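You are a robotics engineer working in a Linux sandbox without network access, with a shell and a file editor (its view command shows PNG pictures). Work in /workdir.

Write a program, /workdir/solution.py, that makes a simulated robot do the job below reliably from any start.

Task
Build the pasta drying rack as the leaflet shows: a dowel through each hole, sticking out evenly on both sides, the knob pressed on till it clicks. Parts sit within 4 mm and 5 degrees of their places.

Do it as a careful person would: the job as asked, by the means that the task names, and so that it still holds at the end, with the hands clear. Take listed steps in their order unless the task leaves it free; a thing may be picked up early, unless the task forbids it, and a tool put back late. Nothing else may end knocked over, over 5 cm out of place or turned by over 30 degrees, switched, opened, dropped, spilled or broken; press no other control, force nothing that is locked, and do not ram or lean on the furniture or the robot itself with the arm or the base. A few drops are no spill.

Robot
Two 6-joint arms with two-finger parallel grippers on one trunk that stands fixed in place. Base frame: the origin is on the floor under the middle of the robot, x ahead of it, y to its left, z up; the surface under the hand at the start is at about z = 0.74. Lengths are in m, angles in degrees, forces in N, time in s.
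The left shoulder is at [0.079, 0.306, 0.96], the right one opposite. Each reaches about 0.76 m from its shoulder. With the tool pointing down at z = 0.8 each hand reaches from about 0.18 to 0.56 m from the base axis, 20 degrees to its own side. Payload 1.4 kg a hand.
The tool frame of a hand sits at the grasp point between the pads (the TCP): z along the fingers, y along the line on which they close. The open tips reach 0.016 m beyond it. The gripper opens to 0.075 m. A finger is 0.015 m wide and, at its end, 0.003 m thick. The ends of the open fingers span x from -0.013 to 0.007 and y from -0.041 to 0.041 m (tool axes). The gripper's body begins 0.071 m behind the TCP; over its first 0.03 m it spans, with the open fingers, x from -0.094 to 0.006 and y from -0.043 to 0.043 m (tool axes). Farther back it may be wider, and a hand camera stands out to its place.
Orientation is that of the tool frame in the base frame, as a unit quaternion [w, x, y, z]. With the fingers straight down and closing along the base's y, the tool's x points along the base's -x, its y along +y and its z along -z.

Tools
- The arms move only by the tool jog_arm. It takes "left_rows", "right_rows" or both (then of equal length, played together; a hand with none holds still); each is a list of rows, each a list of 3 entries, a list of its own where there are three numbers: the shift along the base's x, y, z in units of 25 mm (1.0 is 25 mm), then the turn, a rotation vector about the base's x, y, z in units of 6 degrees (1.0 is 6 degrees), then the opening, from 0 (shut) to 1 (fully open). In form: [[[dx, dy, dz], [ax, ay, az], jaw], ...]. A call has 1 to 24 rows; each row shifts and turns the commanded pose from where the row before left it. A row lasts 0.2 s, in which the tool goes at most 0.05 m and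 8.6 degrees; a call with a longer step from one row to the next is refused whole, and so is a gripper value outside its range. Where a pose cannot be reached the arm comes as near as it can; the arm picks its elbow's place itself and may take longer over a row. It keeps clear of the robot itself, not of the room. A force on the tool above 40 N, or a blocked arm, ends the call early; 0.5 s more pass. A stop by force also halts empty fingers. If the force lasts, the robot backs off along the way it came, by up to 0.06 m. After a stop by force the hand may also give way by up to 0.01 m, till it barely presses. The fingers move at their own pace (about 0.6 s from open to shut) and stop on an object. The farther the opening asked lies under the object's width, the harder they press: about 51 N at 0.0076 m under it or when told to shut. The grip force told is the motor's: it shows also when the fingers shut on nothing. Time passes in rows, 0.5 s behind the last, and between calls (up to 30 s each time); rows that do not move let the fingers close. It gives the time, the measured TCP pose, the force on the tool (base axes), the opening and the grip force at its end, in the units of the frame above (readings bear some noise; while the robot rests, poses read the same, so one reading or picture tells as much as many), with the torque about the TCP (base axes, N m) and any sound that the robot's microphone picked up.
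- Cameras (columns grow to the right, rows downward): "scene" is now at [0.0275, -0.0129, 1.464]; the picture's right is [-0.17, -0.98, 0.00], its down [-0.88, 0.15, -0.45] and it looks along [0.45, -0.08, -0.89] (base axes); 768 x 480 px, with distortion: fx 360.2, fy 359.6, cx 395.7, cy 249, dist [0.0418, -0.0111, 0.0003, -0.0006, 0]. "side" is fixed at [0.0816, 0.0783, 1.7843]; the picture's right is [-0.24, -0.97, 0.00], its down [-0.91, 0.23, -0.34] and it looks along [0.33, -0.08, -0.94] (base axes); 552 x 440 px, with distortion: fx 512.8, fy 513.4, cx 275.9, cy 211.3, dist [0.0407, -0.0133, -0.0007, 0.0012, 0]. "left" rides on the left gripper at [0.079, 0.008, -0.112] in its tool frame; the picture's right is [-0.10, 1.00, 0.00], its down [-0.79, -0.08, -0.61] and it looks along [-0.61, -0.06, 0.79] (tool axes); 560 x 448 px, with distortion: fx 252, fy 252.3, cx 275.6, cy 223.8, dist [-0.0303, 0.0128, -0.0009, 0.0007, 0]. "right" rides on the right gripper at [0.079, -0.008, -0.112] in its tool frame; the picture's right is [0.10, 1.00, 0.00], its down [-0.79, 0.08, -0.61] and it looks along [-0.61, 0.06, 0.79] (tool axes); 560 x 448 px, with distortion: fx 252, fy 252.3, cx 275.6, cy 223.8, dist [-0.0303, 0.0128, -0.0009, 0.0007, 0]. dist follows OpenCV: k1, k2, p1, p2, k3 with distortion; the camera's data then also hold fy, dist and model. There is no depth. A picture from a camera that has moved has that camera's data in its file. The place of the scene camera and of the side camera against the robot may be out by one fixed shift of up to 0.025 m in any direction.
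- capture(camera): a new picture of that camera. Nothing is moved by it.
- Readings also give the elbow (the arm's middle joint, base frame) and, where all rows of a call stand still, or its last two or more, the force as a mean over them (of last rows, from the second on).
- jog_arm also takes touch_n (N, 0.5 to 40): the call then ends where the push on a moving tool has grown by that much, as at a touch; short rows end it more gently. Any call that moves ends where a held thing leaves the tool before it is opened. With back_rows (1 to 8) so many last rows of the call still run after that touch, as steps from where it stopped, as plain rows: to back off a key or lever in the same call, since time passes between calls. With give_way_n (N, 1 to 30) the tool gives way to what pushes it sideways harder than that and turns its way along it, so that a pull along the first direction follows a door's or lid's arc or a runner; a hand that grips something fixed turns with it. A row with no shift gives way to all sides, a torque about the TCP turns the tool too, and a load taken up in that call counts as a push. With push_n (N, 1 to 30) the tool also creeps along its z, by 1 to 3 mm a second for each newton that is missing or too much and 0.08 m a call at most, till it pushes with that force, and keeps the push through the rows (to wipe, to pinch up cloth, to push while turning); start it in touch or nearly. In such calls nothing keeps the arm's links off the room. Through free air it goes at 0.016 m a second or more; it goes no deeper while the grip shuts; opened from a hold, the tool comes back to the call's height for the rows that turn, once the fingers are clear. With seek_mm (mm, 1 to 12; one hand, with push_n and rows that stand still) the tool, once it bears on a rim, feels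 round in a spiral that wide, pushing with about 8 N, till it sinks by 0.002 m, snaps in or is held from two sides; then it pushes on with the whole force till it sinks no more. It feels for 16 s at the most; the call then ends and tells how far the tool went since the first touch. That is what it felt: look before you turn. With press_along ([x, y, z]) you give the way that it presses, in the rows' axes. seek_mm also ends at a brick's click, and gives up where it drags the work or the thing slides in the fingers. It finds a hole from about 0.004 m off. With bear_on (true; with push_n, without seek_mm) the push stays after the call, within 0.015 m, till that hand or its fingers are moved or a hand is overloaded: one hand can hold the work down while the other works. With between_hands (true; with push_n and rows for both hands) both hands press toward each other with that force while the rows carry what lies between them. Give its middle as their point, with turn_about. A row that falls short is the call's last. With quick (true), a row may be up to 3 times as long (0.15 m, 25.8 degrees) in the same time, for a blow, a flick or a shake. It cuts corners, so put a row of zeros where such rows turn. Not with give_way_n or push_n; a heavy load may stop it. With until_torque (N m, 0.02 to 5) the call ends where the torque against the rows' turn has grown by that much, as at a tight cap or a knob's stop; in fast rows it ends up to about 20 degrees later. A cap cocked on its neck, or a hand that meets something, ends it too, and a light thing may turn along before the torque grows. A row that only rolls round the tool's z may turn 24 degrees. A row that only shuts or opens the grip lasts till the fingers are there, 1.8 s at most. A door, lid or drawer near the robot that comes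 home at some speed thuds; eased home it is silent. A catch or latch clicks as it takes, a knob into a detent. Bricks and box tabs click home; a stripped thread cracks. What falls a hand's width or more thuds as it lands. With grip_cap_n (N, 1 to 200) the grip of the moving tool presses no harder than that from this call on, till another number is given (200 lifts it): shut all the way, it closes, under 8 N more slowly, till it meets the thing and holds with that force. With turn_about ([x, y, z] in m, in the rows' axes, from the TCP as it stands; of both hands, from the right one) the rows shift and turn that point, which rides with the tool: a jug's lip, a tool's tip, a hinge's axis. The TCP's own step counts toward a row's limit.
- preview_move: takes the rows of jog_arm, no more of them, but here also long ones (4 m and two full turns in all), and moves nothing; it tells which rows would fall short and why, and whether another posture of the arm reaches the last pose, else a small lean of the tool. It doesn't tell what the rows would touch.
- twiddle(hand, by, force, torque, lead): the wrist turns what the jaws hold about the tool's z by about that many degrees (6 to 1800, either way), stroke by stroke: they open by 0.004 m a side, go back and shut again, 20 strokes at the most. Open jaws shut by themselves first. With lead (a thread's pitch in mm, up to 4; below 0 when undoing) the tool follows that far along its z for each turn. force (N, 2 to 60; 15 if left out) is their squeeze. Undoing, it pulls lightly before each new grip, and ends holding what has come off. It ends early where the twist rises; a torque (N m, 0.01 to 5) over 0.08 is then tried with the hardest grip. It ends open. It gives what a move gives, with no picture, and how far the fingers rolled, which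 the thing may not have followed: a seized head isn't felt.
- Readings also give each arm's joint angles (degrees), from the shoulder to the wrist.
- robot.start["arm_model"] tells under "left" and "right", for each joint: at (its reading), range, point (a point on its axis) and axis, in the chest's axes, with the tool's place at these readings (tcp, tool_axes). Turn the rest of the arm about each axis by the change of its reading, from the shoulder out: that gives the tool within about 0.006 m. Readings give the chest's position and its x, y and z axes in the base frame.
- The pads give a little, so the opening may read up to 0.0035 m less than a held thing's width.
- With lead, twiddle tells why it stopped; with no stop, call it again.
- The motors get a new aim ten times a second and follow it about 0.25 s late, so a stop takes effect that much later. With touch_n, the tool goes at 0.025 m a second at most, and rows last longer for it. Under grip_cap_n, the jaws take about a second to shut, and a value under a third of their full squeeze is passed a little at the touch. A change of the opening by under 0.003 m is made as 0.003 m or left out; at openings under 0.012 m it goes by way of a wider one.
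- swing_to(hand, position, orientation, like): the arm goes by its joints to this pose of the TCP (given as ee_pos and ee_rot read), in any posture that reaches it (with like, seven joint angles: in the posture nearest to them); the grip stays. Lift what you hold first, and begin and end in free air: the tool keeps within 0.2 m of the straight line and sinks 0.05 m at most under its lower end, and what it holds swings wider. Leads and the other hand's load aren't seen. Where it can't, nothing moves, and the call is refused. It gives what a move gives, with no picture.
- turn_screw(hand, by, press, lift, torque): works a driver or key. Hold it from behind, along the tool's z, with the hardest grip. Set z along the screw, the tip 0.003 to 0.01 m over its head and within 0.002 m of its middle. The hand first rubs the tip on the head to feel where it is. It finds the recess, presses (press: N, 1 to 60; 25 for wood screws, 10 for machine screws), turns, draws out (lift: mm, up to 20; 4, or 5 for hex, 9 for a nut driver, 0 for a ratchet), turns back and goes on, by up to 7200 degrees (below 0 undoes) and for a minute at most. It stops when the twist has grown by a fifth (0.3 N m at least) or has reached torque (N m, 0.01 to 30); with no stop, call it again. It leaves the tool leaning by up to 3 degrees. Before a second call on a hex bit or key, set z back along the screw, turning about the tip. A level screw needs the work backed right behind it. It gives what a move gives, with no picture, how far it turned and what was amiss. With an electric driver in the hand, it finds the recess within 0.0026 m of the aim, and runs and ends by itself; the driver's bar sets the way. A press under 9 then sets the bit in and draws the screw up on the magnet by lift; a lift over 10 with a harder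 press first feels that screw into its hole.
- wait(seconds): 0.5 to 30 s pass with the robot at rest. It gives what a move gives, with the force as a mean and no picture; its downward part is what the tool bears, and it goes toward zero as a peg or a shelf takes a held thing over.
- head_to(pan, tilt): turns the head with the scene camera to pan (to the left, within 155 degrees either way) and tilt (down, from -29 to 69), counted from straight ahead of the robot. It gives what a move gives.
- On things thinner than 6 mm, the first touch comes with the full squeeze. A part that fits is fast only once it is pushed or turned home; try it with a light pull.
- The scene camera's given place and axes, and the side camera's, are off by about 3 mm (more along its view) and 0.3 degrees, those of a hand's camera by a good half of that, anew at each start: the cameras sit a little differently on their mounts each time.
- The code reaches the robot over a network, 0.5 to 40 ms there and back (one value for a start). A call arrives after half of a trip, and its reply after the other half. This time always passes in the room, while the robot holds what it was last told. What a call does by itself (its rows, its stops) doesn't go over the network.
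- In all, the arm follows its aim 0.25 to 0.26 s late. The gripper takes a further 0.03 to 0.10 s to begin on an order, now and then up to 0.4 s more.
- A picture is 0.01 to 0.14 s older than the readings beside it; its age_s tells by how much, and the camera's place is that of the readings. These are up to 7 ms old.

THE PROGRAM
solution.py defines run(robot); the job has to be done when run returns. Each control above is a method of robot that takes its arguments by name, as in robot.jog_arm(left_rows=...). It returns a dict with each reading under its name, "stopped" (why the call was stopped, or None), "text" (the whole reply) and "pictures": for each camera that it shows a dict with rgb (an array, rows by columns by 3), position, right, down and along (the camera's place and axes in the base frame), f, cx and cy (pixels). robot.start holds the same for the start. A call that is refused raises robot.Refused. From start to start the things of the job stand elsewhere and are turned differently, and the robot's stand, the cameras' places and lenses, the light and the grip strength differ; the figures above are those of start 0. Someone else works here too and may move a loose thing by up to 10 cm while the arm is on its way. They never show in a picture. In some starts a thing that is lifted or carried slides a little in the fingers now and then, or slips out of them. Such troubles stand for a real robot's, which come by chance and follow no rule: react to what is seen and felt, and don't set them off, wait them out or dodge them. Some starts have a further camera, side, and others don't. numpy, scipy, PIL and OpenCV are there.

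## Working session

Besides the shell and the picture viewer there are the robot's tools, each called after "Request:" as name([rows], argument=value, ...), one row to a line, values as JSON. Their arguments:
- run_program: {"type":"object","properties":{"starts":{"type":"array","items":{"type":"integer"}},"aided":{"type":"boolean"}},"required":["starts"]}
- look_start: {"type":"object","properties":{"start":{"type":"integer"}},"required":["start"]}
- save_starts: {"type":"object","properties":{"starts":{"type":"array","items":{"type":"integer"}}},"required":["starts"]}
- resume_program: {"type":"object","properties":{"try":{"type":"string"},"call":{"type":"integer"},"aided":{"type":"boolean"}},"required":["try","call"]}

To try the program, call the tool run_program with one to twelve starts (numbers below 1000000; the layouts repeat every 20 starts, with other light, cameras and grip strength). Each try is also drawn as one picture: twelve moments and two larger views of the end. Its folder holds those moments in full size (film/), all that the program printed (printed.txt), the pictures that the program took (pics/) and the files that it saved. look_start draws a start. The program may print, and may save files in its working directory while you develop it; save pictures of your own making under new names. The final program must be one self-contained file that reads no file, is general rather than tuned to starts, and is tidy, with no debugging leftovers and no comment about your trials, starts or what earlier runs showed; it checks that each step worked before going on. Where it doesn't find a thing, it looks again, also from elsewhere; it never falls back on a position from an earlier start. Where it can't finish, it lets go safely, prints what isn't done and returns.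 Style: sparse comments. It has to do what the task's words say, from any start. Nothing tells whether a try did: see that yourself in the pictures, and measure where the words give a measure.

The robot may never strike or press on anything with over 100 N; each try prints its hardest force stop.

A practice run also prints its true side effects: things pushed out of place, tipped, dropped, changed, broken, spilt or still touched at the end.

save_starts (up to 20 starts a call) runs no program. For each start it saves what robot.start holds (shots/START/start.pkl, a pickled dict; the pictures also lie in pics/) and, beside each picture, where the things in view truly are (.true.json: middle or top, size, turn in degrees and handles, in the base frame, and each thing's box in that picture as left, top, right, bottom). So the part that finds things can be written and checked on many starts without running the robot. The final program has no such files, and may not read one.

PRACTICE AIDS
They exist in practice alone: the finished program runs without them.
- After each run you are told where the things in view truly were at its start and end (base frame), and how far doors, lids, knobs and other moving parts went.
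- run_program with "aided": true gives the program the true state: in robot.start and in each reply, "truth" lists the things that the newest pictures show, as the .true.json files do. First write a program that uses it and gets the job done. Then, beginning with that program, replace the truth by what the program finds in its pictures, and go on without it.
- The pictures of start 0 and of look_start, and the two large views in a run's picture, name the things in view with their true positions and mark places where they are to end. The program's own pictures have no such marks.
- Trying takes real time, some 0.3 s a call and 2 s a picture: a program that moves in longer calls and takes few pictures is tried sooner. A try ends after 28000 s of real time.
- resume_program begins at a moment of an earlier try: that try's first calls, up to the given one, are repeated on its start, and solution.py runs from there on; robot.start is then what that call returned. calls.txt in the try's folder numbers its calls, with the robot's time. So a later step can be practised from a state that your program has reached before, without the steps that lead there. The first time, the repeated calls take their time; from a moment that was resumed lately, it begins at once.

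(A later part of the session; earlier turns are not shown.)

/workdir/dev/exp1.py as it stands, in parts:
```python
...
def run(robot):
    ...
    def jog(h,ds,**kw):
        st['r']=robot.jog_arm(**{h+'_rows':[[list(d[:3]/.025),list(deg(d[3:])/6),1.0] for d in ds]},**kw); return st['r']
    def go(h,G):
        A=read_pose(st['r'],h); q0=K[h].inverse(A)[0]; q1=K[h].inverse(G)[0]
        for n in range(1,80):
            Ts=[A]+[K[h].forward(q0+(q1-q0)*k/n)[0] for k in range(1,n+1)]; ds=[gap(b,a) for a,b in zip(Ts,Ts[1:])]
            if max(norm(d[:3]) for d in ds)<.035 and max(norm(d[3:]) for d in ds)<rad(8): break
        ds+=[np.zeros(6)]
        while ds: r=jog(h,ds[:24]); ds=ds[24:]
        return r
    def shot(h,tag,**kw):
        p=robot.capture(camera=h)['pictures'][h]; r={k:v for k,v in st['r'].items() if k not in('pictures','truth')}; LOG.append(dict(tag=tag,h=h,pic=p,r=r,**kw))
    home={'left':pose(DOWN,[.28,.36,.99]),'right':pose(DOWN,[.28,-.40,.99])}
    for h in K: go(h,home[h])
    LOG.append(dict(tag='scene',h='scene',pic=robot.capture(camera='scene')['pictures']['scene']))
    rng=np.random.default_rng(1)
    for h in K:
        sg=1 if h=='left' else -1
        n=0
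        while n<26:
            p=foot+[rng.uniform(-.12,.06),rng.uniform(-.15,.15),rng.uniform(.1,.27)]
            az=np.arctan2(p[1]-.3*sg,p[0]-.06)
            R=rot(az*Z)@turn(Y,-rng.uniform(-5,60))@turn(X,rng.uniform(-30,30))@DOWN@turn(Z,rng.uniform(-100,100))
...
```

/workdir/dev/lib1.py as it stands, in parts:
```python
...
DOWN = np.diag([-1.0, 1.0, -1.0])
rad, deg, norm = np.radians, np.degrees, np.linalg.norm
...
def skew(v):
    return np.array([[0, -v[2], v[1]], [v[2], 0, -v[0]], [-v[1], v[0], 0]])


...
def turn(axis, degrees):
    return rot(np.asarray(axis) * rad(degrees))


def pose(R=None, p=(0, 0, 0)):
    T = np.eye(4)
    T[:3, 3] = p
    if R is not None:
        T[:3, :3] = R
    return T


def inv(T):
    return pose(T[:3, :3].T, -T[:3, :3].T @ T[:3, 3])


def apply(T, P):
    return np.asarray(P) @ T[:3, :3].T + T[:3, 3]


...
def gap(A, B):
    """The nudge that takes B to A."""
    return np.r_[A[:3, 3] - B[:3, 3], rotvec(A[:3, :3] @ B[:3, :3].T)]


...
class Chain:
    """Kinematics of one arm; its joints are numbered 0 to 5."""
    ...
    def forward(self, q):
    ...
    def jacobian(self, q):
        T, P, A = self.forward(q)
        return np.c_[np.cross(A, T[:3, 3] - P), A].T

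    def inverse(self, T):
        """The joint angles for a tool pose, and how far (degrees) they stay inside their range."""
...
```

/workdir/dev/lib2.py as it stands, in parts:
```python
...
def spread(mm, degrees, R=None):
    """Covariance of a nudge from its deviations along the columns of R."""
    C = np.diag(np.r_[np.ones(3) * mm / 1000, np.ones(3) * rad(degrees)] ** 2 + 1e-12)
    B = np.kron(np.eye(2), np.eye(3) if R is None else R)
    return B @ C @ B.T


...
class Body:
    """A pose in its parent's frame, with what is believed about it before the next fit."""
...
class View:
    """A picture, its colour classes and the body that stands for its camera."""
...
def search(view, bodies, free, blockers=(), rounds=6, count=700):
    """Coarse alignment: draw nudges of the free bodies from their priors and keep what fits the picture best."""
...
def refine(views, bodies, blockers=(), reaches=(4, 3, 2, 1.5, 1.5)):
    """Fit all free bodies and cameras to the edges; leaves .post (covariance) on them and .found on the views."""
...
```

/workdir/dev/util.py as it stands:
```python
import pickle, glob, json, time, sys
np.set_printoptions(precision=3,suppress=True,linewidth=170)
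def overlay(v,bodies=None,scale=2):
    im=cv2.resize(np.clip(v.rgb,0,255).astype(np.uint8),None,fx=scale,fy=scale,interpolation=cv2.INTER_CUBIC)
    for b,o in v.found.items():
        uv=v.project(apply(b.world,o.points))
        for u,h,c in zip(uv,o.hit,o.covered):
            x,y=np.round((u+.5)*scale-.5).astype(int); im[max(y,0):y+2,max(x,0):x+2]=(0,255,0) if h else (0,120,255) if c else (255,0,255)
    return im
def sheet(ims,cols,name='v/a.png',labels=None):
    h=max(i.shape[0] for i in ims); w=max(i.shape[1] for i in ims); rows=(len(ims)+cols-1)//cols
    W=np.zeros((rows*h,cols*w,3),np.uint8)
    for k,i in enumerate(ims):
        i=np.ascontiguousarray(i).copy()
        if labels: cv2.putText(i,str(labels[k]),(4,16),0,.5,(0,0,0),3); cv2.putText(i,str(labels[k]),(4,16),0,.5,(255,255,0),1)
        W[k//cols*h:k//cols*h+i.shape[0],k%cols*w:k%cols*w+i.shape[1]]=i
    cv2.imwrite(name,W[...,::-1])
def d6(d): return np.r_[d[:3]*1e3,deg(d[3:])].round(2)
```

```bash
cd /workdir; cat > dev/an2.py <<'E'
for f in('lib1','lib2','util'): exec(open(f'dev/{f}.py').read())
O=pickle.load(open('dev/an1.pkl','rb')); s=pickle.load(open('shots/18/start.pkl','rb'))
K={h:Chain(s['arm_model'][h],s['chest position']) for h in('left','right')}
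def grav(c,q):
    T,P,A=c.forward(q); w=apply(T,c.wrist)
    ms=[(1.4,(P[1]+P[2])/2,2),(1.0,(P[2]+P[3])/2,3),(.45,(P[3]+w)/2,4),(.4,w+.02*T[:3,2],5),(.6,apply(T,[-.03,0,-.085]),6)]
    return np.array([sum(np.cross(x-P[j],-9.81*m*Z)@A[j] for m,x,n in ms if n>j) for j in range(6)])
for h in K:
    D=[o for o in O if o['h']==h and o['tag']=='rand']
    for mode in ('off','off+g','off+g+h','all'):
        A=[];y=[]
        for o in D:
            J=K[h].jacobian(o['q']); R=o['read'][:3,:3]; p=o['read'][:3,3]; g=grav(K[h],o['q'])
            B=[J,np.kron(np.eye(2),R),np.r_[np.c_[np.eye(3),-skew(p-[.486,0,.74])],np.c_[np.zeros((3,3)),np.eye(3)]][:,[0,1,2,5]]]; pr=[.04]*6+[.002]*3+[.004]*3+[.001]*3+[.01]
            if mode!='off': B.append(J*g); pr+=[.02]*6
            if mode in('off+g+h','all'): B.append(J*np.tanh(g/.05)); pr+=[.01]*6
            if mode=='all': B+= [J*np.sin(o['q']-o['q'].mean()*0),J*np.cos(o['q'])]; pr+=[.02]*12
            A.append(np.hstack(B)); y.append(gap(o['true'],o['read']))
        w=np.r_[[1e3]*3,[1/rad(.25)]*3]; A=np.array(A); y=np.array(y); Aw=(A*w[:,None]).reshape(-1,A.shape[2]); pr=np.array(pr)
        x=np.linalg.solve(Aw.T@Aw+np.diag(pr**-2.),Aw.T@(y*w).ravel()); res=y-A@x
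        print(h,mode,'rms',d6(res.std(0)),'\n   off',deg(x[:6]).round(2),'he',d6(x[6:12]),'w',x[12:15]*1e3,deg(x[15]).round(2),'g',deg(x[16:]).round(2))
        if mode=='off+g': print('   jointres',deg(np.array([np.linalg.solve(K[h].jacobian(o['q']),r) for o,r in zip(D,res)]).std(0)).round(2))
for h in K:
    D=[o for o in O if o['h']==h and o['tag']!='rand']; c=np.zeros(6)
    print(h)
    for o in D[1:]:
        c+=o['e']['d']; print(c[:3]*1e3,'read',d6(gap(o['read'],D[0]['read'])).round(1),'true',d6(gap(o['true'],D[0]['true'])).round(1),o['e']['r']['time'])
    break
E
python3 dev/an2.py | sed 's/  */ /g'
```

```text
left off rms [0.77 0.73 0.94 0.17 0.15 0.17] 
 off [ 0.36 0.61 -0.33 1.47 2.64 0.27] he [ 0.81 1.2 -0.99 0.04 0.12 -0.01] w [ 3.58 -2.462 -0.944] -0.17 g []
left off+g rms [0.67 0.75 0.86 0.17 0.14 0.18] 
 off [ 0.37 1.11 -1.18 1.37 2.68 0.29] he [ 0.82 1.06 -0.49 0.1 0.07 -0.01] w [ 2.52 -1.712 -0.276] -0.18 g [ 0. -0.03 0.1 0.29 -0.3 0.12]
 jointres [0.12 0.19 0.4 0.33 0.18 0.19]
left off+g+h rms [0.65 0.72 0.87 0.17 0.14 0.18] 
 off [ 0.38 1.08 -1.07 1.34 2.69 0.31] he [ 0.81 1.06 -0.52 0.1 0.07 -0.01] w [ 2.54 -1.721 -0.201] -0.19 g [ 0. -0.03 0.1 0.19 -0.41 0.05 0. 0.07 -0.07 0.08 0.02 0.01]
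left all rms [0.62 0.64 0.78 0.16 0.14 0.14] 
 off [ 0.63 0.55 -1.69 1.47 3.11 0.11] he [ 0.54 1.11 -1.01 0.09 0.02 -0.01] w [ 1.678 -1.109 -0.191] -0.22 g [ 0. -0.03 0.16 0.09 -1.22 -0.1 0. 0.03 -0.11 0.13 -0.01 -0.38 -0.49 0.25 0.03 0.01 -0.42 -0.36 0.05 0.82 -0.16 -0.17 0.7 0.28]
right off rms [0.6 0.71 0.74 0.15 0.13 0.14] 
 off [ 0.53 -0.38 0.54 -2.21 0.48 2.32] he [-3.34 0.44 -1.48 0.05 -0.15 0.02] w [-3.976 -2.604 0.452] -0.45 g []
right off+g rms [0.63 0.76 0.45 0.11 0.08 0.12] 
 off [ 0.53 -1.63 1.09 -2.22 0.49 2.42] he [-3.23 0.45 -0.58 0.07 -0.14 0.02] w [-2.726 -1.768 -0.164] -0.34 g [ 0. 0.08 -0.03 0.3 1.05 0.45]
 jointres [0.15 0.14 0.23 0.2 0.16 0.13]
right off+g+h rms [0.63 0.78 0.43 0.1 0.09 0.11] 
 off [ 0.53 -1.54 1.04 -2.24 0.48 2.43] he [-3.25 0.47 -0.55 0.06 -0.15 0.02] w [-2.688 -1.742 -0.126] -0.34 g [ 0. 0.08 -0.03 0.27 0.49 -0. 0. -0.1 0.07 0.04 0.11 0.09]
right all rms [0.55 0.75 0.45 0.1 0.09 0.12] 
 off [ 0.57 -1.61 1.14 -2.19 0.58 2.49] he [-3.17 0.5 -0.1 0.07 -0.13 0.02] w [-1.993 -1.249 -0.113] -0.34 g [ 0. 0.06 0.05 -0. 0.41 -0.02 0. -0.1 0.07 0.05 0.1 0.04 0.26 0.11 -0.24 -0.22 -0.11 -0.05 -0.23 -0.03 0.18 0.23 -0.03 -0.15]
left
[0.5 0. 0. ] read [ 2.1 -1.9 -1.8 -0.4 -0.5 -0.1] true [10.1 -7.2 10. -1.7 -2.6 0.3] 74.2
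[1. 0. 0.] read [ 3.4 -3.4 -0.8 -0.6 -0.8 -0.1] true [ 15.5 -11.5 17.8 -3. -4.4 0.3] 75.1
[1.5 0. 0. ] read [ 2.8 -2.3 -2.5 -0.4 -0.5 -0.1] true [ 14.6 -10.6 15.5 -2.7 -4. 0.3] 75.9
[2. 0. 0.] read [ 0.7 -1.3 -3.8 0. 0. 0. ] true [13.9 -9.9 15.3 -2.5 -3.8 0.5] 76.7
[2.5 0. 0. ] read [ 0. -1. -4. 0. 0.1 -0.2] true [12.3 -8.8 13.5 -2.2 -3.3 0.3] 77.5
[2. 0. 0.] read [-0.1 -0.7 -4.4 0.1 0.2 -0.1] true [12. -8.6 13.2 -2.2 -3.2 0.4] 78.3
[1.5 0. 0. ] read [ 0.2 -0.7 -3.4 0. 0.1 -0. ] true [12.3 -8.6 14.4 -2.3 -3.3 0.5] 79.0
[1. 0. 0.] read [ 2.5 -1.9 -1.3 -0.4 -0.5 -0. ] true [14.2 -9.9 16.7 -2.6 -3.9 0.4] 79.8
[0.5 0. 0. ] read [-0.9 -0.3 -3.2 0.2 0.2 -0.1] true [12.4 -8.6 14.8 -2.1 -3.3 0.4] 80.6
[0. 0. 0.] read [ 1.6 -2.6 0.7 -0.4 -0.6 -0.1] true [ 14.7 -10.2 19.5 -2.7 -4.1 0.4] 81.4
[1.5 0. 0. ] read [ 3.5 -3.4 -1.1 -0.6 -0.8 -0.1] true [ 15.8 -11.3 17.3 -3. -4.4 0.4] 82.2
[0. 0. 0.] read [ 2.8 -3.9 -1. -0.6 -0.7 -0.1] true [ 15.7 -11. 17.4 -3. -4.2 0.4] 83.0
[0. 0.5 0. ] read [ 0.4 -2.3 -3.4 -0.2 -0.2 -0.1] true [13.2 -9.6 14.3 -2.4 -3.6 0.4] 83.7
[0. 1. 0.] read [-9.7 5.3 -1.3 1.3 1.9 -0.1] true [ 5.1 -3.6 18.2 -1. -1.7 0.4] 84.5
[0. 1.5 0. ] read [-13.3 8.3 -2.3 2. 2.8 -0.1] true [ 0.7 -0.6 16.6 -0.2 -0.5 0.3] 85.3
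[0. 2. 0.] read [-17. 11.1 -1.8 2.5 3.6 -0.1] true [-3.1 2.1 18. 0.4 0.4 0.3] 86.1
[0. 2.5 0. ] read [-14.7 10.2 -0.6 2.2 3.2 0. ] true [-1. 0.5 19.4 -0. -0.2 0.4] 86.8
[0. 2. 0.] read [-15.5 10.1 -0.9 2.2 3.2 -0.1] true [-1.4 0.9 19. -0. -0.1 0.3] 87.6
[0. 1.5 0. ] read [-12.6 8.2 0.5 1.8 2.5 -0.1] true [ 1.4 -1.3 20.7 -0.5 -0.9 0.3] 88.4
[0. 1. 0.] read [-7.8 4.4 -0.1 1. 1.5 -0.1] true [ 6.2 -4.4 19.5 -1.3 -2. 0.3] 89.2
[0. 0.5 0. ] read [-10. 4.8 -1.1 1.3 2. -0.2] true [ 4.8 -3.3 18.4 -0.9 -1.4 0.3] 89.9
[0. 0. 0.] read [-10. 4.8 -1.1 1.3 2. -0.2] true [ 4.7 -3.2 18.4 -1. -1.4 0.3] 90.7
[0. 1.5 0. ] read [-13. 7.1 -3. 2. 2.7 -0.2] true [ 1.6 -1.3 15.9 -0.2 -0.6 0.3] 91.5
[0. 0. 0.] read [-6.9 2.6 -0.3 0.9 1.2 -0.2] true [ 7.5 -5.3 19. -1.4 -2.3 0.3] 92.3
[0. 0. 0.5] read [-7. 3.1 -0.5 0.9 1.3 -0.2] true [ 7.2 -5.1 18.4 -1.4 -2.1 0.3] 93.1
[0. 0. 1.] read [-6.8 2.4 0.2 0.8 1.1 -0.2] true [ 7.6 -5.4 19.2 -1.5 -2.4 0.3] 93.8
[0. 0. 1.5] read [ 0.1 -2.6 0.7 -0.3 -0.4 -0.2] true [13.5 -9.7 19.4 -2.7 -3.9 0.3] 94.6
[0. 0. 2.] read [ 0.3 -2.7 0.9 -0.3 -0.5 -0.2] true [13.9 -9.8 19.6 -2.7 -4. 0.4] 95.4
[0. 0. 2.5] read [-1.2 -1.5 -0.4 0. -0. -0.2] true [12.3 -9. 17.7 -2.3 -3.5 0.3] 96.2
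[0. 0. 2.] read [-1.4 -1.4 -0.8 0. 0.1 -0.2] true [12. -8.8 17.3 -2.2 -3.4 0.3] 97.0
[0. 0. 1.5] read [-1.4 -1.4 -0.9 0. 0.1 -0.2] true [12. -8.8 17.3 -2.2 -3.4 0.3] 97.8
[0. 0. 1.] read [-1.4 -1.4 -0.9 0. 0.1 -0.2] true [12. -8.8 17.3 -2.2 -3.4 0.3] 98.5
[0. 0. 0.5] read [-1.4 -1.4 -0.9 0. 0.1 -0.2] true [12. -8.8 17.4 -2.3 -3.4 0.3] 99.3
[0. 0. 0.] read [-7.4 3.1 -2. 0.9 1.4 -0.2] true [ 6.8 -4.9 16.4 -1.3 -2. 0.3] 100.1
[0. 0. 1.5] read [-5.4 2.2 1.7 0.6 0.8 -0.2] true [ 8.3 -6.1 20.7 -1.8 -2.6 0.3] 101.0
[0. 0. 0.] read [-9.3 4. -2. 1.3 1.8 -0.2] true [ 5.1 -3.8 16.7 -1. -1.6 0.3] 101.8
```

```bash
cd /workdir; cat > dev/an3.py <<'E'
for f in('lib1','lib2','util'): exec(open(f'dev/{f}.py').read())
O=pickle.load(open('dev/an1.pkl','rb'))
for h in ('left','right'):
    D=[o for o in O if o['h']==h and o['tag']!='rand']
    for o in D[:3]+D[14:17]: print(h,o['e']['r'][h+'_joint angles'],d6(gap(o['true'],o['read'])),np.round(o['sup'],2).ravel(),o['e']['r'][h+'_wrist_force'])
    print([l for l in D[3]['e']['r']['text'].split('\n') if not l.startswith(('left_','right_','chest','head'))])
E
python3 dev/an3.py | sed 's/  */ /g'
python3 - <<'E'
s=open('/workdir/dev/exp1.py').read()
a=s.index("        n=0\n"); b=s.index("        go(h,home[h])\n    pickle")
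s=s[:a]+'''        for G in [pose(turn(Z,-sg*35)@turn(Y,-35)@DOWN,foot+[.0,0,.1]) if h=='left' else pose(turn(Z,35)@turn(Y,-50)@DOWN@turn(Z,80),foot+[-.03,-.02,.17])]:
            go(h,G); shot(h,'base',goal=G)
            for k in range(3): jog(h,[np.zeros(6)]*3); shot(h,'step',d=np.zeros(6))
            for ax in range(3):
                for d in [.5]*7+[-.5]*7+[2,-2]:
                    v=np.zeros(6); v[ax]=d*1e-3; jog(h,[v]); shot(h,'step',d=v)
'''+s[b:]
open('/workdir/dev/exp2.py','w').write(s)
E
cat dev/lib1.py dev/exp2.py > solution.py
```

```text
left [34.3, 71.1, 0.0, 19.5, 82.4, 89.9, 7.8] [-13.28 15.79 -23.33 5.11 3.1 -0.23] [70. 0.73 46. 0.27] [-3.9, 2.5, -2.1]
left [34.3, 71.5, 0.0, 19.0, 81.9, 89.8, 7.9] [ -5.25 10.5 -11.55 3.77 1.06 0.27] [ 83. 0.94 165. 0.94] [-5.3, 2.9, -1.6]
left [34.4, 71.9, 0.0, 17.9, 82.1, 89.8, 7.9] [-1.17 7.69 -4.7 2.73 -0.51 0.36] [ 84. 0.99 151. 0.93] [-4.1, 4.0, -0.7]
left [34.4, 69.5, 0.0, 23.2, 82.8, 89.8, 7.9] [ 1.48 6.84 -3.85 2.8 -0.49 0.23] [ 90. 0.95 143. 0.86] [4.3, -3.1, -1.8]
left [34.4, 69.0, 0.0, 24.5, 83.0, 89.8, 7.8] [ 0.75 6.93 -4.39 2.95 -0.26 0.14] [101. 0.95 154. 0.9 ] [4.7, -3.6, -0.5]
left [34.3, 68.3, 0.0, 25.9, 83.3, 89.8, 7.8] [ 0.62 6.8 -3.58 3.02 -0.17 0.04] [106. 0.94 150. 0.85] [6.6, -4.5, 0.3]
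['time: 75.9', "left joints allow a turn about the tool's z of: [130.0, -110.0]"]
right [34.2, 70.4, 0.0, 22.2, 86.7, 89.9, 3.1] [ 9.11 11.83 9.42 2.31 -4.33 -2.53] [133. 0.94 239. 0.92] [3.7, 2.3, -0.6]
right [34.2, 70.4, 0.0, 22.5, 86.8, 89.9, 3.1] [ 0.81 6.08 -1.11 0.72 -2.19 -2.5 ] [133. 0.94 223. 0.93] [2.9, 2.2, 0.2]
right [34.1, 70.7, 0.0, 21.9, 87.0, 89.9, 3.1] [ 0.58 6.06 -0.84 0.74 -2.23 -2.5 ] [134. 0.95 227. 0.92] [-1.0, -1.6, -0.2]
right [34.3, 72.0, 0.0, 19.0, 88.3, 90.0, 3.2] [ 1.72 6.18 -0.56 0.81 -2.23 -2.53] [136. 0.96 226. 0.93] [-3.5, -3.6, 0.6]
right [34.3, 72.0, 0.0, 19.0, 88.3, 90.0, 3.2] [ 1.77 6.35 -0.51 0.78 -2.21 -2.55] [129. 0.92 231. 0.95] [-3.2, -2.9, 0.9]
right [34.3, 72.0, 0.0, 18.9, 88.3, 90.0, 3.2] [ 1.82 6.41 -0.54 0.78 -2.2 -2.54] [134. 0.95 228. 0.93] [-2.5, -2.6, 0.7]
['time: 178.9', "right joints allow a turn about the tool's z of: [110.0, -120.0]"]
```

Request:
run_program(starts=[8], aided=true)

```text
start 8: the program ran to its end; ended at 96 s after 213 calls; force stops 0; side effects: none; picture: runs/006_start8/film.png
truly, at the start (base frame, m): rack foot middle [0.44, -0.035, 0.755], turned -89.0 degrees; rack post middle [0.39, 0.114, 0.754], turned -88.0 degrees; long dowel middle [0.384, 0.305, 0.757], turned 6.0 degrees; long dowel middle [0.388, 0.265, 0.757], turned 6.0 degrees; long dowel middle [0.422, -0.185, 0.757], turned -2.0 degrees; long dowel middle [0.421, -0.225, 0.757], turned -2.0 degrees; long dowel middle [0.392, 0.225, 0.757], turned 6.0 degrees; long dowel middle [0.396, 0.187, 0.757], turned 6.0 degrees; long dowel middle [0.42, -0.265, 0.757], turned -2.0 degrees; long dowel middle [0.418, -0.304, 0.757], turned -2.0 degrees; red knob middle [0.336, -0.035, 0.756], turned 110.0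 degrees; dowel rest middle [0.42, -0.244, 0.748], turned -92.0 degrees; dowel rest middle [0.39, 0.246, 0.748], turned -84.0 degrees; leaflet middle [0.679, -0.017, 0.873], turned -89.0 degrees; long peppermint stick middle [0.515, 0.396, 0.758], turned -90.0 degrees; short peppermint stick middle [0.32, 0.512, 0.769], turned -90.0 degrees
truly, at the end (base frame, m): rack foot middle [0.44, -0.035, 0.755], turned -89.0 degrees; rack post middle [0.39, 0.114, 0.754], turned -88.0 degrees; long dowel middle [0.384, 0.305, 0.757], turned 6.0 degrees; long dowel middle [0.388, 0.265, 0.757], turned 6.0 degrees; long dowel middle [0.422, -0.185, 0.757], turned -2.0 degrees; long dowel middle [0.421, -0.225, 0.757], turned -2.0 degrees; long dowel middle [0.392, 0.225, 0.757], turned 6.0 degrees; long dowel middle [0.396, 0.187, 0.757], turned 6.0 degrees; long dowel middle [0.42, -0.265, 0.757], turned -2.0 degrees; long dowel middle [0.418, -0.304, 0.757], turned -2.0 degrees; red knob middle [0.336, -0.035, 0.756], turned 110.0 degrees; short peppermint stick middle [0.32, 0.512, 0.769], turned -90.0 degrees; short peppermint stick middle [0.37, 0.512, 0.769], turned -90.0 degrees; dowel rest middle [0.39, 0.246, 0.748], turned -84.0 degrees; gingerbread man middle [0.295, 0.568, 0.778], turned -90.0 degrees; fir tree cookie middle [0.345, 0.568, 0.779], turned -90.0 degrees
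```

```bash
cd /workdir; cat > dev/an4.py <<'E'
for f in('lib1','lib2','util'): exec(open(f'dev/{f}.py').read())
L=pickle.load(open(sys.argv[1]+'/log.pkl','rb')); s=pickle.load(open('shots/8/start.pkl','rb'))
def read_pose(r,h):
    q=r[h+'_ee_rot']; return pose(Rotation.from_quat([*q[1:],q[0]]).as_matrix(), r[h+'_ee_pos'])
K={h:Chain(s['arm_model'][h],s['chest position']) for h in('left','right')}
foot=Body(pose(turn(Z,-89),[.44,-.035,.74]),None,shape=FOOT)
R=turn(Z,1.65)@np.array([[0,0,1],[0,-1,0],[1,0,0.]]); post=Body(pose(R,np.array([.3902,.1146,.754])-R@[0,0,.141]),None,shape=POST)
for e in L[1:]:
    v=View(e['pic']); h=e['h']; T=read_pose(e['r'],h); q=K[h].inverse(T)[0]; J=K[h].jacobian(q)
    tool=Body(T,J@np.diag(rad([1,1,1,2,2,2])**2)@J.T+spread(2,.3)); v.eye=Body(inv(T)@v.told,None,tool)
    search(v,[foot,post],[tool]); refine([v],[foot,post])
    if e['tag']=='base': G=e['goal']; c=np.zeros(6); off=inv(T)@tool.T; print(h,e['r'][h+'_joint angles'])
    else: c+=e['d']
    f=lambda d:' '.join(f'{x:.1f}' for x in d)
    print(f(c[:3]*1e3),'| read',f(d6(gap(T,G))),'| slack',f(d6(gap(tool.T,T@off))[:3]))
E
python3 dev/an4.py runs/006_start8 | sed 's/  */ /g'
```

```text
left [42.1, 35.4, 0.0, 90.4, 20.3, 93.5, 5.3]
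0.0 0.0 0.0 | read -1.4 1.4 2.1 0.5 0.8 -0.7 | slack 0.0 0.0 0.0
0.0 0.0 0.0 | read -1.3 1.4 2.1 0.4 0.8 -0.7 | slack -0.0 0.1 -0.1
0.0 0.0 0.0 | read -1.3 1.3 2.1 0.4 0.8 -0.7 | slack 0.1 -0.0 -0.2
0.0 0.0 0.0 | read -1.2 1.3 2.1 0.4 0.8 -0.7 | slack -0.2 0.1 0.0
0.5 0.0 0.0 | read -1.2 1.3 2.1 0.4 0.8 -0.7 | slack -0.1 0.1 0.0
1.0 0.0 0.0 | read -1.2 1.3 2.1 0.4 0.8 -0.7 | slack -0.2 0.2 0.0
1.5 0.0 0.0 | read -0.7 1.5 1.2 0.4 0.8 -0.7 | slack -0.5 0.0 0.2
2.0 0.0 0.0 | read -0.4 0.6 1.7 0.4 0.7 -0.7 | slack 0.1 -0.1 -0.2
2.5 0.0 0.0 | read -0.3 0.5 1.7 0.4 0.7 -0.7 | slack -0.0 -0.0 -0.0
3.0 0.0 0.0 | read 1.4 -0.7 2.7 0.3 0.5 -0.6 | slack -0.4 -0.2 0.1
3.5 0.0 0.0 | read 1.7 -0.3 2.8 0.3 0.5 -0.6 | slack -0.6 -0.6 -0.0
3.0 0.0 0.0 | read 1.7 -0.3 2.8 0.3 0.5 -0.6 | slack -0.6 -0.6 -0.0
2.5 0.0 0.0 | read 1.1 0.2 1.9 0.3 0.6 -0.6 | slack -0.7 -0.6 0.1
2.0 0.0 0.0 | read -0.4 0.5 0.7 0.5 0.6 -0.7 | slack -0.2 0.1 -0.2
1.5 0.0 0.0 | read -0.5 0.5 0.6 0.5 0.6 -0.7 | slack -0.1 0.1 -0.1
1.0 0.0 0.0 | read -1.7 0.7 -0.3 0.5 0.8 -0.7 | slack 0.6 0.7 -0.8
0.5 0.0 0.0 | read -1.7 0.7 -0.2 0.5 0.8 -0.7 | slack 0.4 0.8 -0.8
0.0 0.0 0.0 | read -2.8 1.3 -1.6 0.6 0.9 -0.8 | slack 0.9 1.1 -0.4
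2.0 0.0 0.0 | read -1.1 1.2 -0.3 0.5 0.8 -0.6 | slack -0.2 0.1 -0.4
0.0 0.0 0.0 | read -2.7 0.9 -0.5 0.5 0.8 -0.7 | slack 1.2 1.5 -0.7
0.0 0.5 0.0 | read -2.0 2.0 -0.4 0.6 0.9 -0.5 | slack -0.1 0.3 -1.0
0.0 1.0 0.0 | read -2.4 2.3 -0.7 0.6 0.9 -0.5 | slack -0.2 0.3 -0.6
0.0 1.5 0.0 | read -2.4 2.3 -0.7 0.6 0.9 -0.5 | slack 0.1 0.3 -0.7
0.0 2.0 0.0 | read -3.0 3.2 -0.5 0.6 0.9 -0.5 | slack -0.1 0.1 -1.1
0.0 2.5 0.0 | read -2.6 3.7 -0.8 0.6 0.9 -0.5 | slack -0.6 -0.4 -0.9
0.0 3.0 0.0 | read -1.8 4.2 -1.1 0.6 0.9 -0.5 | slack -0.7 -0.4 -0.9
0.0 3.5 0.0 | read -1.8 4.2 -1.1 0.6 0.9 -0.4 | slack -0.7 -0.5 -1.0
0.0 3.0 0.0 | read -2.2 3.9 -1.0 0.6 0.8 -0.4 | slack -0.3 -0.1 -1.0
0.0 2.5 0.0 | read -2.2 3.9 -1.0 0.6 0.8 -0.4 | slack -0.2 -0.1 -1.0
0.0 2.0 0.0 | read -2.8 3.6 -0.8 0.6 0.9 -0.5 | slack -0.1 0.4 -1.0
0.0 1.5 0.0 | read -2.6 3.4 -0.5 0.6 0.9 -0.5 | slack 0.0 0.5 -1.1
0.0 1.0 0.0 | read -1.4 1.7 1.0 0.4 0.6 -0.6 | slack 0.2 0.4 -0.1
0.0 0.5 0.0 | read -1.4 1.6 1.0 0.4 0.6 -0.6 | slack 0.1 0.6 0.0
0.0 0.0 0.0 | read -1.9 0.7 1.5 0.4 0.6 -0.6 | slack 0.9 1.6 -0.1
0.0 2.0 0.0 | read -1.8 2.9 0.4 0.4 0.7 -0.5 | slack 0.1 -0.1 -0.7
0.0 0.0 0.0 | read -1.4 0.9 1.6 0.4 0.4 -0.6 | slack 0.8 1.1 0.2
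0.0 0.0 0.5 | read -1.4 0.8 1.7 0.4 0.4 -0.6 | slack 0.8 1.2 0.2
0.0 0.0 1.0 | read -1.5 0.6 2.1 0.4 0.4 -0.6 | slack 1.2 1.3 -0.4
0.0 0.0 1.5 | read -1.5 0.5 2.1 0.4 0.4 -0.6 | slack 1.0 1.4 -0.1
0.0 0.0 2.0 | read -1.5 0.3 2.1 0.3 0.5 -0.6 | slack 1.0 1.6 -0.1
0.0 0.0 2.5 | read -1.5 0.2 2.2 0.3 0.5 -0.6 | slack 1.1 1.5 -0.1
0.0 0.0 3.0 | read -1.4 -0.1 2.9 0.2 0.5 -0.7 | slack 1.1 1.3 -0.4
0.0 0.0 3.5 | read -1.3 -0.1 3.0 0.2 0.5 -0.7 | slack 0.8 1.4 -0.3
0.0 0.0 3.0 | read -1.3 -0.2 3.0 0.2 0.5 -0.7 | slack 1.1 1.4 -0.4
0.0 0.0 2.5 | read -1.3 -0.2 3.1 0.1 0.4 -0.7 | slack 1.0 1.3 -0.4
0.0 0.0 2.0 | read -0.9 -0.6 3.4 0.2 0.4 -0.8 | slack 1.1 1.4 0.0
0.0 0.0 1.5 | read -0.9 -0.6 3.4 0.2 0.4 -0.8 | slack 0.9 1.3 -0.0
0.0 0.0 1.0 | read -0.7 -0.6 3.1 0.1 0.4 -0.7 | slack 1.1 1.4 0.3
0.0 0.0 0.5 | read -1.5 -0.1 2.4 0.3 0.4 -0.7 | slack 1.2 1.3 -0.1
0.0 0.0 0.0 | read -1.7 -0.2 2.1 0.3 0.5 -0.8 | slack 1.2 1.4 0.1
0.0 0.0 2.0 | read -0.6 -0.6 3.6 0.1 0.4 -0.7 | slack 1.0 1.3 -0.0
0.0 0.0 0.0 | read -1.7 0.3 2.1 0.4 0.4 -0.6 | slack 0.9 1.0 -0.3
right [26.7, 4.2, 0.0, 132.8, -6.6, 83.7, 73.9]
0.0 0.0 0.0 | read -1.1 -1.5 -1.2 -0.6 -0.2 0.4 | slack 0.0 0.0 0.0
0.0 0.0 0.0 | read -1.1 -1.5 -1.3 -0.6 -0.2 0.4 | slack 0.1 0.0 -0.0
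0.0 0.0 0.0 | read -1.2 -1.5 -1.4 -0.6 -0.2 0.4 | slack -0.0 -0.0 -0.0
0.0 0.0 0.0 | read -1.2 -1.5 -1.5 -0.6 -0.2 0.4 | slack -0.0 0.2 0.1
0.5 0.0 0.0 | read -1.0 -1.8 -2.6 -0.6 -0.1 0.4 | slack -0.0 0.2 0.2
1.0 0.0 0.0 | read -1.0 -1.8 -2.5 -0.6 -0.1 0.4 | slack -0.1 0.2 0.3
1.5 0.0 0.0 | read -0.0 -1.7 -2.6 -0.6 -0.0 0.3 | slack -0.5 0.3 0.1
2.0 0.0 0.0 | read 0.4 -1.8 -2.1 -0.6 -0.2 0.4 | slack -0.7 0.5 -0.1
2.5 0.0 0.0 | read 1.2 -1.5 -1.1 -0.5 -0.4 0.4 | slack -0.8 0.8 -0.1
3.0 0.0 0.0 | read 1.8 -1.4 -1.6 -0.5 -0.2 0.3 | slack -0.9 0.9 -0.1
3.5 0.0 0.0 | read 2.6 -1.6 -1.0 -0.4 -0.2 0.3 | slack -0.6 0.6 -0.1
3.0 0.0 0.0 | read 2.6 -1.6 -1.0 -0.4 -0.2 0.3 | slack -0.6 0.7 -0.1
2.5 0.0 0.0 | read 2.5 -1.5 -0.9 -0.4 -0.2 0.3 | slack -0.5 0.5 -0.2
2.0 0.0 0.0 | read 1.1 -1.4 -2.2 -0.5 -0.1 0.5 | slack -0.0 0.2 -0.2
1.5 0.0 0.0 | read 1.0 -1.4 -2.2 -0.5 -0.1 0.5 | slack -0.0 0.2 -0.1
1.0 0.0 0.0 | read 1.0 -1.4 -2.3 -0.5 -0.1 0.5 | slack -0.0 0.2 -0.2
0.5 0.0 0.0 | read -0.4 -1.2 -3.0 -0.4 0.0 0.4 | slack -0.1 -0.4 -0.4
0.0 0.0 0.0 | read -0.8 -1.1 -2.9 -0.4 0.0 0.4 | slack 0.2 -0.6 -0.2
2.0 0.0 0.0 | read -0.0 -1.3 -2.6 -0.4 0.0 0.4 | slack -0.3 -0.3 -0.3
0.0 0.0 0.0 | read -0.4 -0.4 -2.3 -0.4 -0.1 0.4 | slack 0.8 -1.0 -0.4
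0.0 0.5 0.0 | read -0.6 -0.1 -1.8 -0.4 -0.1 0.5 | slack 0.9 -0.9 -0.4
0.0 1.0 0.0 | read -0.6 -0.1 -1.8 -0.4 -0.1 0.5 | slack 0.9 -0.9 -0.4
0.0 1.5 0.0 | read -1.1 0.9 -1.9 -0.4 -0.1 0.5 | slack 0.4 -0.9 -0.0
0.0 2.0 0.0 | read -1.1 0.9 -1.8 -0.4 -0.1 0.5 | slack 0.5 -0.9 0.0
0.0 2.5 0.0 | read -1.0 0.9 -1.8 -0.2 -0.1 0.5 | slack 0.5 -0.8 -0.1
0.0 3.0 0.0 | read -1.5 2.2 -1.6 -0.3 -0.1 0.7 | slack 0.4 -1.0 -0.1
0.0 3.5 0.0 | read -1.1 2.6 -1.5 -0.3 -0.1 0.7 | slack 0.3 -0.8 -0.0
0.0 3.0 0.0 | read -1.0 2.6 -1.4 -0.3 -0.1 0.7 | slack 0.3 -1.0 -0.0
0.0 2.5 0.0 | read -1.0 2.5 -1.3 -0.3 -0.1 0.7 | slack 0.3 -0.7 -0.3
0.0 2.0 0.0 | read -0.7 1.3 -1.9 -0.1 -0.0 0.5 | slack -0.1 0.2 0.0
0.0 1.5 0.0 | read -0.6 1.0 -1.9 -0.2 -0.1 0.4 | slack -0.2 0.4 0.0
0.0 1.0 0.0 | read -0.6 1.0 -1.9 -0.2 -0.1 0.4 | slack -0.2 0.3 0.0
0.0 0.5 0.0 | read -0.5 0.1 -2.1 -0.3 -0.0 0.3 | slack -0.6 0.8 -0.6
0.0 0.0 0.0 | read -0.5 0.1 -2.2 -0.3 -0.0 0.3 | slack -0.6 0.8 -0.6
0.0 2.0 0.0 | read -0.6 0.4 -2.4 -0.3 -0.0 0.3 | slack -0.5 0.5 -0.4
0.0 0.0 0.0 | read -0.6 -0.2 -2.3 -0.3 -0.0 0.3 | slack -0.6 1.0 -0.5
0.0 0.0 0.5 | read -0.4 -0.7 -1.4 -0.2 -0.2 0.2 | slack -0.7 0.9 -0.5
0.0 0.0 1.0 | read -0.0 -0.7 -0.4 -0.1 -0.3 0.2 | slack -0.7 0.9 -0.6
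0.0 0.0 1.5 | read -0.0 -0.7 -0.3 -0.1 -0.3 0.2 | slack -0.6 0.9 -0.6
0.0 0.0 2.0 | read 0.2 -0.8 0.4 0.0 -0.3 0.1 | slack -0.7 1.1 -0.2
0.0 0.0 2.5 | read 0.3 -0.8 0.5 0.0 -0.3 0.1 | slack -0.7 1.1 -0.1
0.0 0.0 3.0 | read 0.3 -0.8 0.6 0.0 -0.3 0.1 | slack -0.6 1.0 -0.2
0.0 0.0 3.5 | read 0.1 -0.9 1.7 0.0 -0.3 0.1 | slack -0.6 0.7 -0.6
0.0 0.0 3.0 | read 0.6 0.1 2.7 0.0 -0.6 0.3 | slack -0.1 0.3 -0.2
0.0 0.0 2.5 | read 0.5 0.2 2.5 -0.1 -0.5 0.3 | slack 0.0 0.4 0.0
0.0 0.0 2.0 | read 0.5 0.2 2.5 -0.1 -0.5 0.3 | slack -0.1 0.3 -0.0
0.0 0.0 1.5 | read -0.3 -0.2 1.5 -0.0 -0.3 0.3 | slack -0.2 0.1 0.2
0.0 0.0 1.0 | read -0.2 -0.5 1.0 -0.1 -0.3 0.2 | slack -0.2 0.2 0.2
0.0 0.0 0.5 | read -0.4 -0.9 0.0 -0.2 -0.2 0.2 | slack -0.4 0.6 0.3
0.0 0.0 0.0 | read -0.4 -0.9 -0.1 -0.2 -0.2 0.2 | slack -0.5 0.7 0.2
0.0 0.0 2.0 | read 0.3 -0.5 0.8 -0.1 -0.3 0.2 | slack -0.4 0.5 0.1
0.0 0.0 0.0 | read 0.4 -1.6 -0.6 -0.2 -0.2 0.1 | slack -0.6 1.1 0.3
```

```bash
cd /workdir
cat > dev/exp3.py <<'E'

import pickle
def read_pose(r,h):
    q=r[h+'_ee_rot']; return pose(Rotation.from_quat([*q[1:],q[0]]).as_matrix(), r[h+'_ee_pos'])
def run(robot):
    s=robot.start; LOG=[]; st={'r':s}
    K={h:Chain(s['arm_model'][h],s['chest position']) for h in('left','right')}
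    def jog(h,ds,**kw):
        st['r']=robot.jog_arm(**{h+'_rows':[[list(d[:3]/.025),list(deg(d[3:])/6),1.0] for d in ds]},**kw); return st['r']
    def go(h,q1):
        A=read_pose(st['r'],h); q0=K[h].inverse(A)[0]
        for n in range(1,80):
            Ts=[A]+[K[h].forward(q0+(q1-q0)*k/n)[0] for k in range(1,n+1)]; ds=[gap(b,a) for a,b in zip(Ts,Ts[1:])]
            if max(norm(d[:3]) for d in ds)<.035 and max(norm(d[3:]) for d in ds)<rad(8): break
        ds+=[np.zeros(6)]*3
        while ds: r=jog(h,ds[:24]); ds=ds[24:]
        return r
    def shot(h,tag,**kw):
        c=robot.capture(camera=h); r={k:v for k,v in st['r'].items() if k not in('pictures','truth')}; LOG.append(dict(tag=tag,h=h,pic=c['pictures'][h],r=r,truth=c.get('truth'),**kw))
    for h in K: go(h,rad([-50,-10,115,60,90,0]))
    robot.head_to(pan=-5,tilt=60); st['r']=robot.wait(seconds=.5)
    shot('scene','scene')
    for h in K: go(h,rad([15,-10,115,55,90,0])); shot(h,'a')
    for h in K: go(h,rad([25,15,95,70,90,-100])); shot(h,'b'); go(h,rad([0,15,95,70,90,-10]))
    pickle.dump(LOG,open('log.pkl','wb'))
E
cat dev/lib1.py dev/exp3.py > solution.py
```

```text
(no output)
```

Request:
run_program(starts=[2,7], aided=true)

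```text
start 2: the program ran to its end; ended at 32 s after 15 calls; force stops 0; side effects: none; picture: runs/007_start2/film.png
truly, at the start (base frame, m): rack foot middle [0.26, -0.149, 0.755], turned -175.0 degrees; rack post middle [0.327, -0.03, 0.754], turned -91.0 degrees; long dowel middle [0.297, 0.177, 0.757], turned -2.0 degrees; long dowel middle [0.295, 0.137, 0.757], turned -2.0 degrees; long dowel middle [0.287, -0.33, 0.757], turned -5.0 degrees; long dowel middle [0.284, -0.37, 0.757], turned -5.0 degrees; long dowel middle [0.293, 0.097, 0.757], turned -2.0 degrees; long dowel middle [0.292, 0.058, 0.757], turned -2.0 degrees; long dowel middle [0.281, -0.41, 0.757], turned -5.0 degrees; long dowel middle [0.278, -0.449, 0.757], turned -5.0 degrees; red knob middle [0.396, -0.23, 0.756], turned 64.0 degrees; dowel rest middle [0.283, -0.389, 0.748], turned -95.0 degrees; dowel rest middle [0.294, 0.118, 0.748], turned -92.0 degrees; long peppermint stick middle [0.415, 0.246, 0.758], turned -90.0 degrees; leaflet middle [0.585, -0.16, 0.873], turned -91.0 degrees; short peppermint stick middle [0.27, 0.362, 0.769], turned -90.0 degrees
truly, at the end (base frame, m): rack foot middle [0.26, -0.149, 0.755], turned -175.0 degrees; rack post middle [0.327, -0.03, 0.754], turned -91.0 degrees; long dowel middle [0.297, 0.177, 0.757], turned -2.0 degrees; long dowel middle [0.295, 0.137, 0.757], turned -2.0 degrees; long dowel middle [0.287, -0.33, 0.757], turned -5.0 degrees; long dowel middle [0.284, -0.37, 0.757], turned -5.0 degrees; long dowel middle [0.293, 0.097, 0.757], turned -2.0 degrees; long dowel middle [0.292, 0.058, 0.757], turned -2.0 degrees; long dowel middle [0.281, -0.41, 0.757], turned -5.0 degrees; long dowel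 middle [0.278, -0.449, 0.757], turned -5.0 degrees; red knob middle [0.396, -0.23, 0.756], turned 64.0 degrees; gingerbread roof middle [0.415, 0.331, 0.755], turned -90.0 degrees; short peppermint stick middle [0.27, 0.362, 0.769], turned -90.0 degrees; long peppermint stick middle [0.415, 0.246, 0.758], turned -90.0 degrees; surfboard cookie middle [0.295, 0.418, 0.783], turned -90.0 degrees; roof rest middle [0.415, 0.34, 0.749], turned -90.0 degrees

start 7: the program ran to its end; ended at 32 s after 15 calls; force stops 0; side effects: none; picture: runs/007_start7/film.png
truly, at the start (base frame, m): rack foot middle [0.282, -0.006, 0.755], turned -84.0 degrees; rack post middle [0.298, 0.127, 0.754], turned -93.0 degrees; long dowel middle [0.272, 0.334, 0.757], turned 5.0 degrees; long dowel middle [0.275, 0.294, 0.757], turned 5.0 degrees; long dowel middle [0.322, -0.209, 0.757], turned 5.0 degrees; long dowel middle [0.325, -0.249, 0.757], turned 5.0 degrees; long dowel middle [0.278, 0.254, 0.757], turned 5.0 degrees; long dowel middle [0.282, 0.215, 0.757], turned 5.0 degrees; long dowel middle [0.328, -0.289, 0.757], turned 5.0 degrees; long dowel middle [0.331, -0.328, 0.757], turned 5.0 degrees; red knob middle [0.326, -0.149, 0.756], turned -175.0 degrees; dowel rest middle [0.277, 0.275, 0.748], turned -85.0 degrees; dowel rest middle [0.327, -0.268, 0.748], turned -85.0 degrees; leaflet middle [0.579, 0.045, 0.873], turned -93.0 degrees; long peppermint stick middle [0.415, 0.396, 0.758], turned -90.0 degrees; gingerbread roof middle [0.415, 0.481, 0.755], turned -90.0 degrees
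truly, at the end (base frame, m): rack foot middle [0.282, -0.006, 0.755], turned -84.0 degrees; rack post middle [0.298, 0.127, 0.754], turned -93.0 degrees; long dowel middle [0.272, 0.334, 0.757], turned 5.0 degrees; long dowel middle [0.275, 0.294, 0.757], turned 5.0 degrees; long dowel middle [0.322, -0.209, 0.757], turned 5.0 degrees; long dowel middle [0.325, -0.249, 0.757], turned 5.0 degrees; long dowel middle [0.278, 0.254, 0.757], turned 5.0 degrees; long dowel middle [0.282, 0.215, 0.757], turned 5.0 degrees; long dowel middle [0.328, -0.289, 0.757], turned 5.0 degrees; long dowel middle [0.331, -0.328, 0.757], turned 5.0 degrees; red knob middle [0.326, -0.149, 0.756], turned -175.0 degrees; dowel rest middle [0.327, -0.268, 0.748], turned -85.0 degrees; long peppermint stick middle [0.415, 0.396, 0.758], turned -90.0 degrees; dowel rest middle [0.277, 0.275, 0.748], turned -85.0 degrees; gingerbread roof middle [0.415, 0.481, 0.755], turned -90.0 degrees; roof rest middle [0.415, 0.49, 0.749], turned -90.0 degrees
```

```bash
cd /workdir; python3 - <<'E'
for f in('lib1','lib2','util'): exec(open(f'dev/{f}.py').read())
A=[pickle.load(open(f'runs/007_start{i}/log.pkl','rb')) for i in (2,7)]
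top=np.hstack([a[0]['pic']['rgb'] for a in A]); bot=np.hstack([A[0][3]['pic']['rgb'],A[0][4]['pic']['rgb'],A[1][3]['pic']['rgb']])
sheet([top,bot],1)
E
```

```text
(no output)
```

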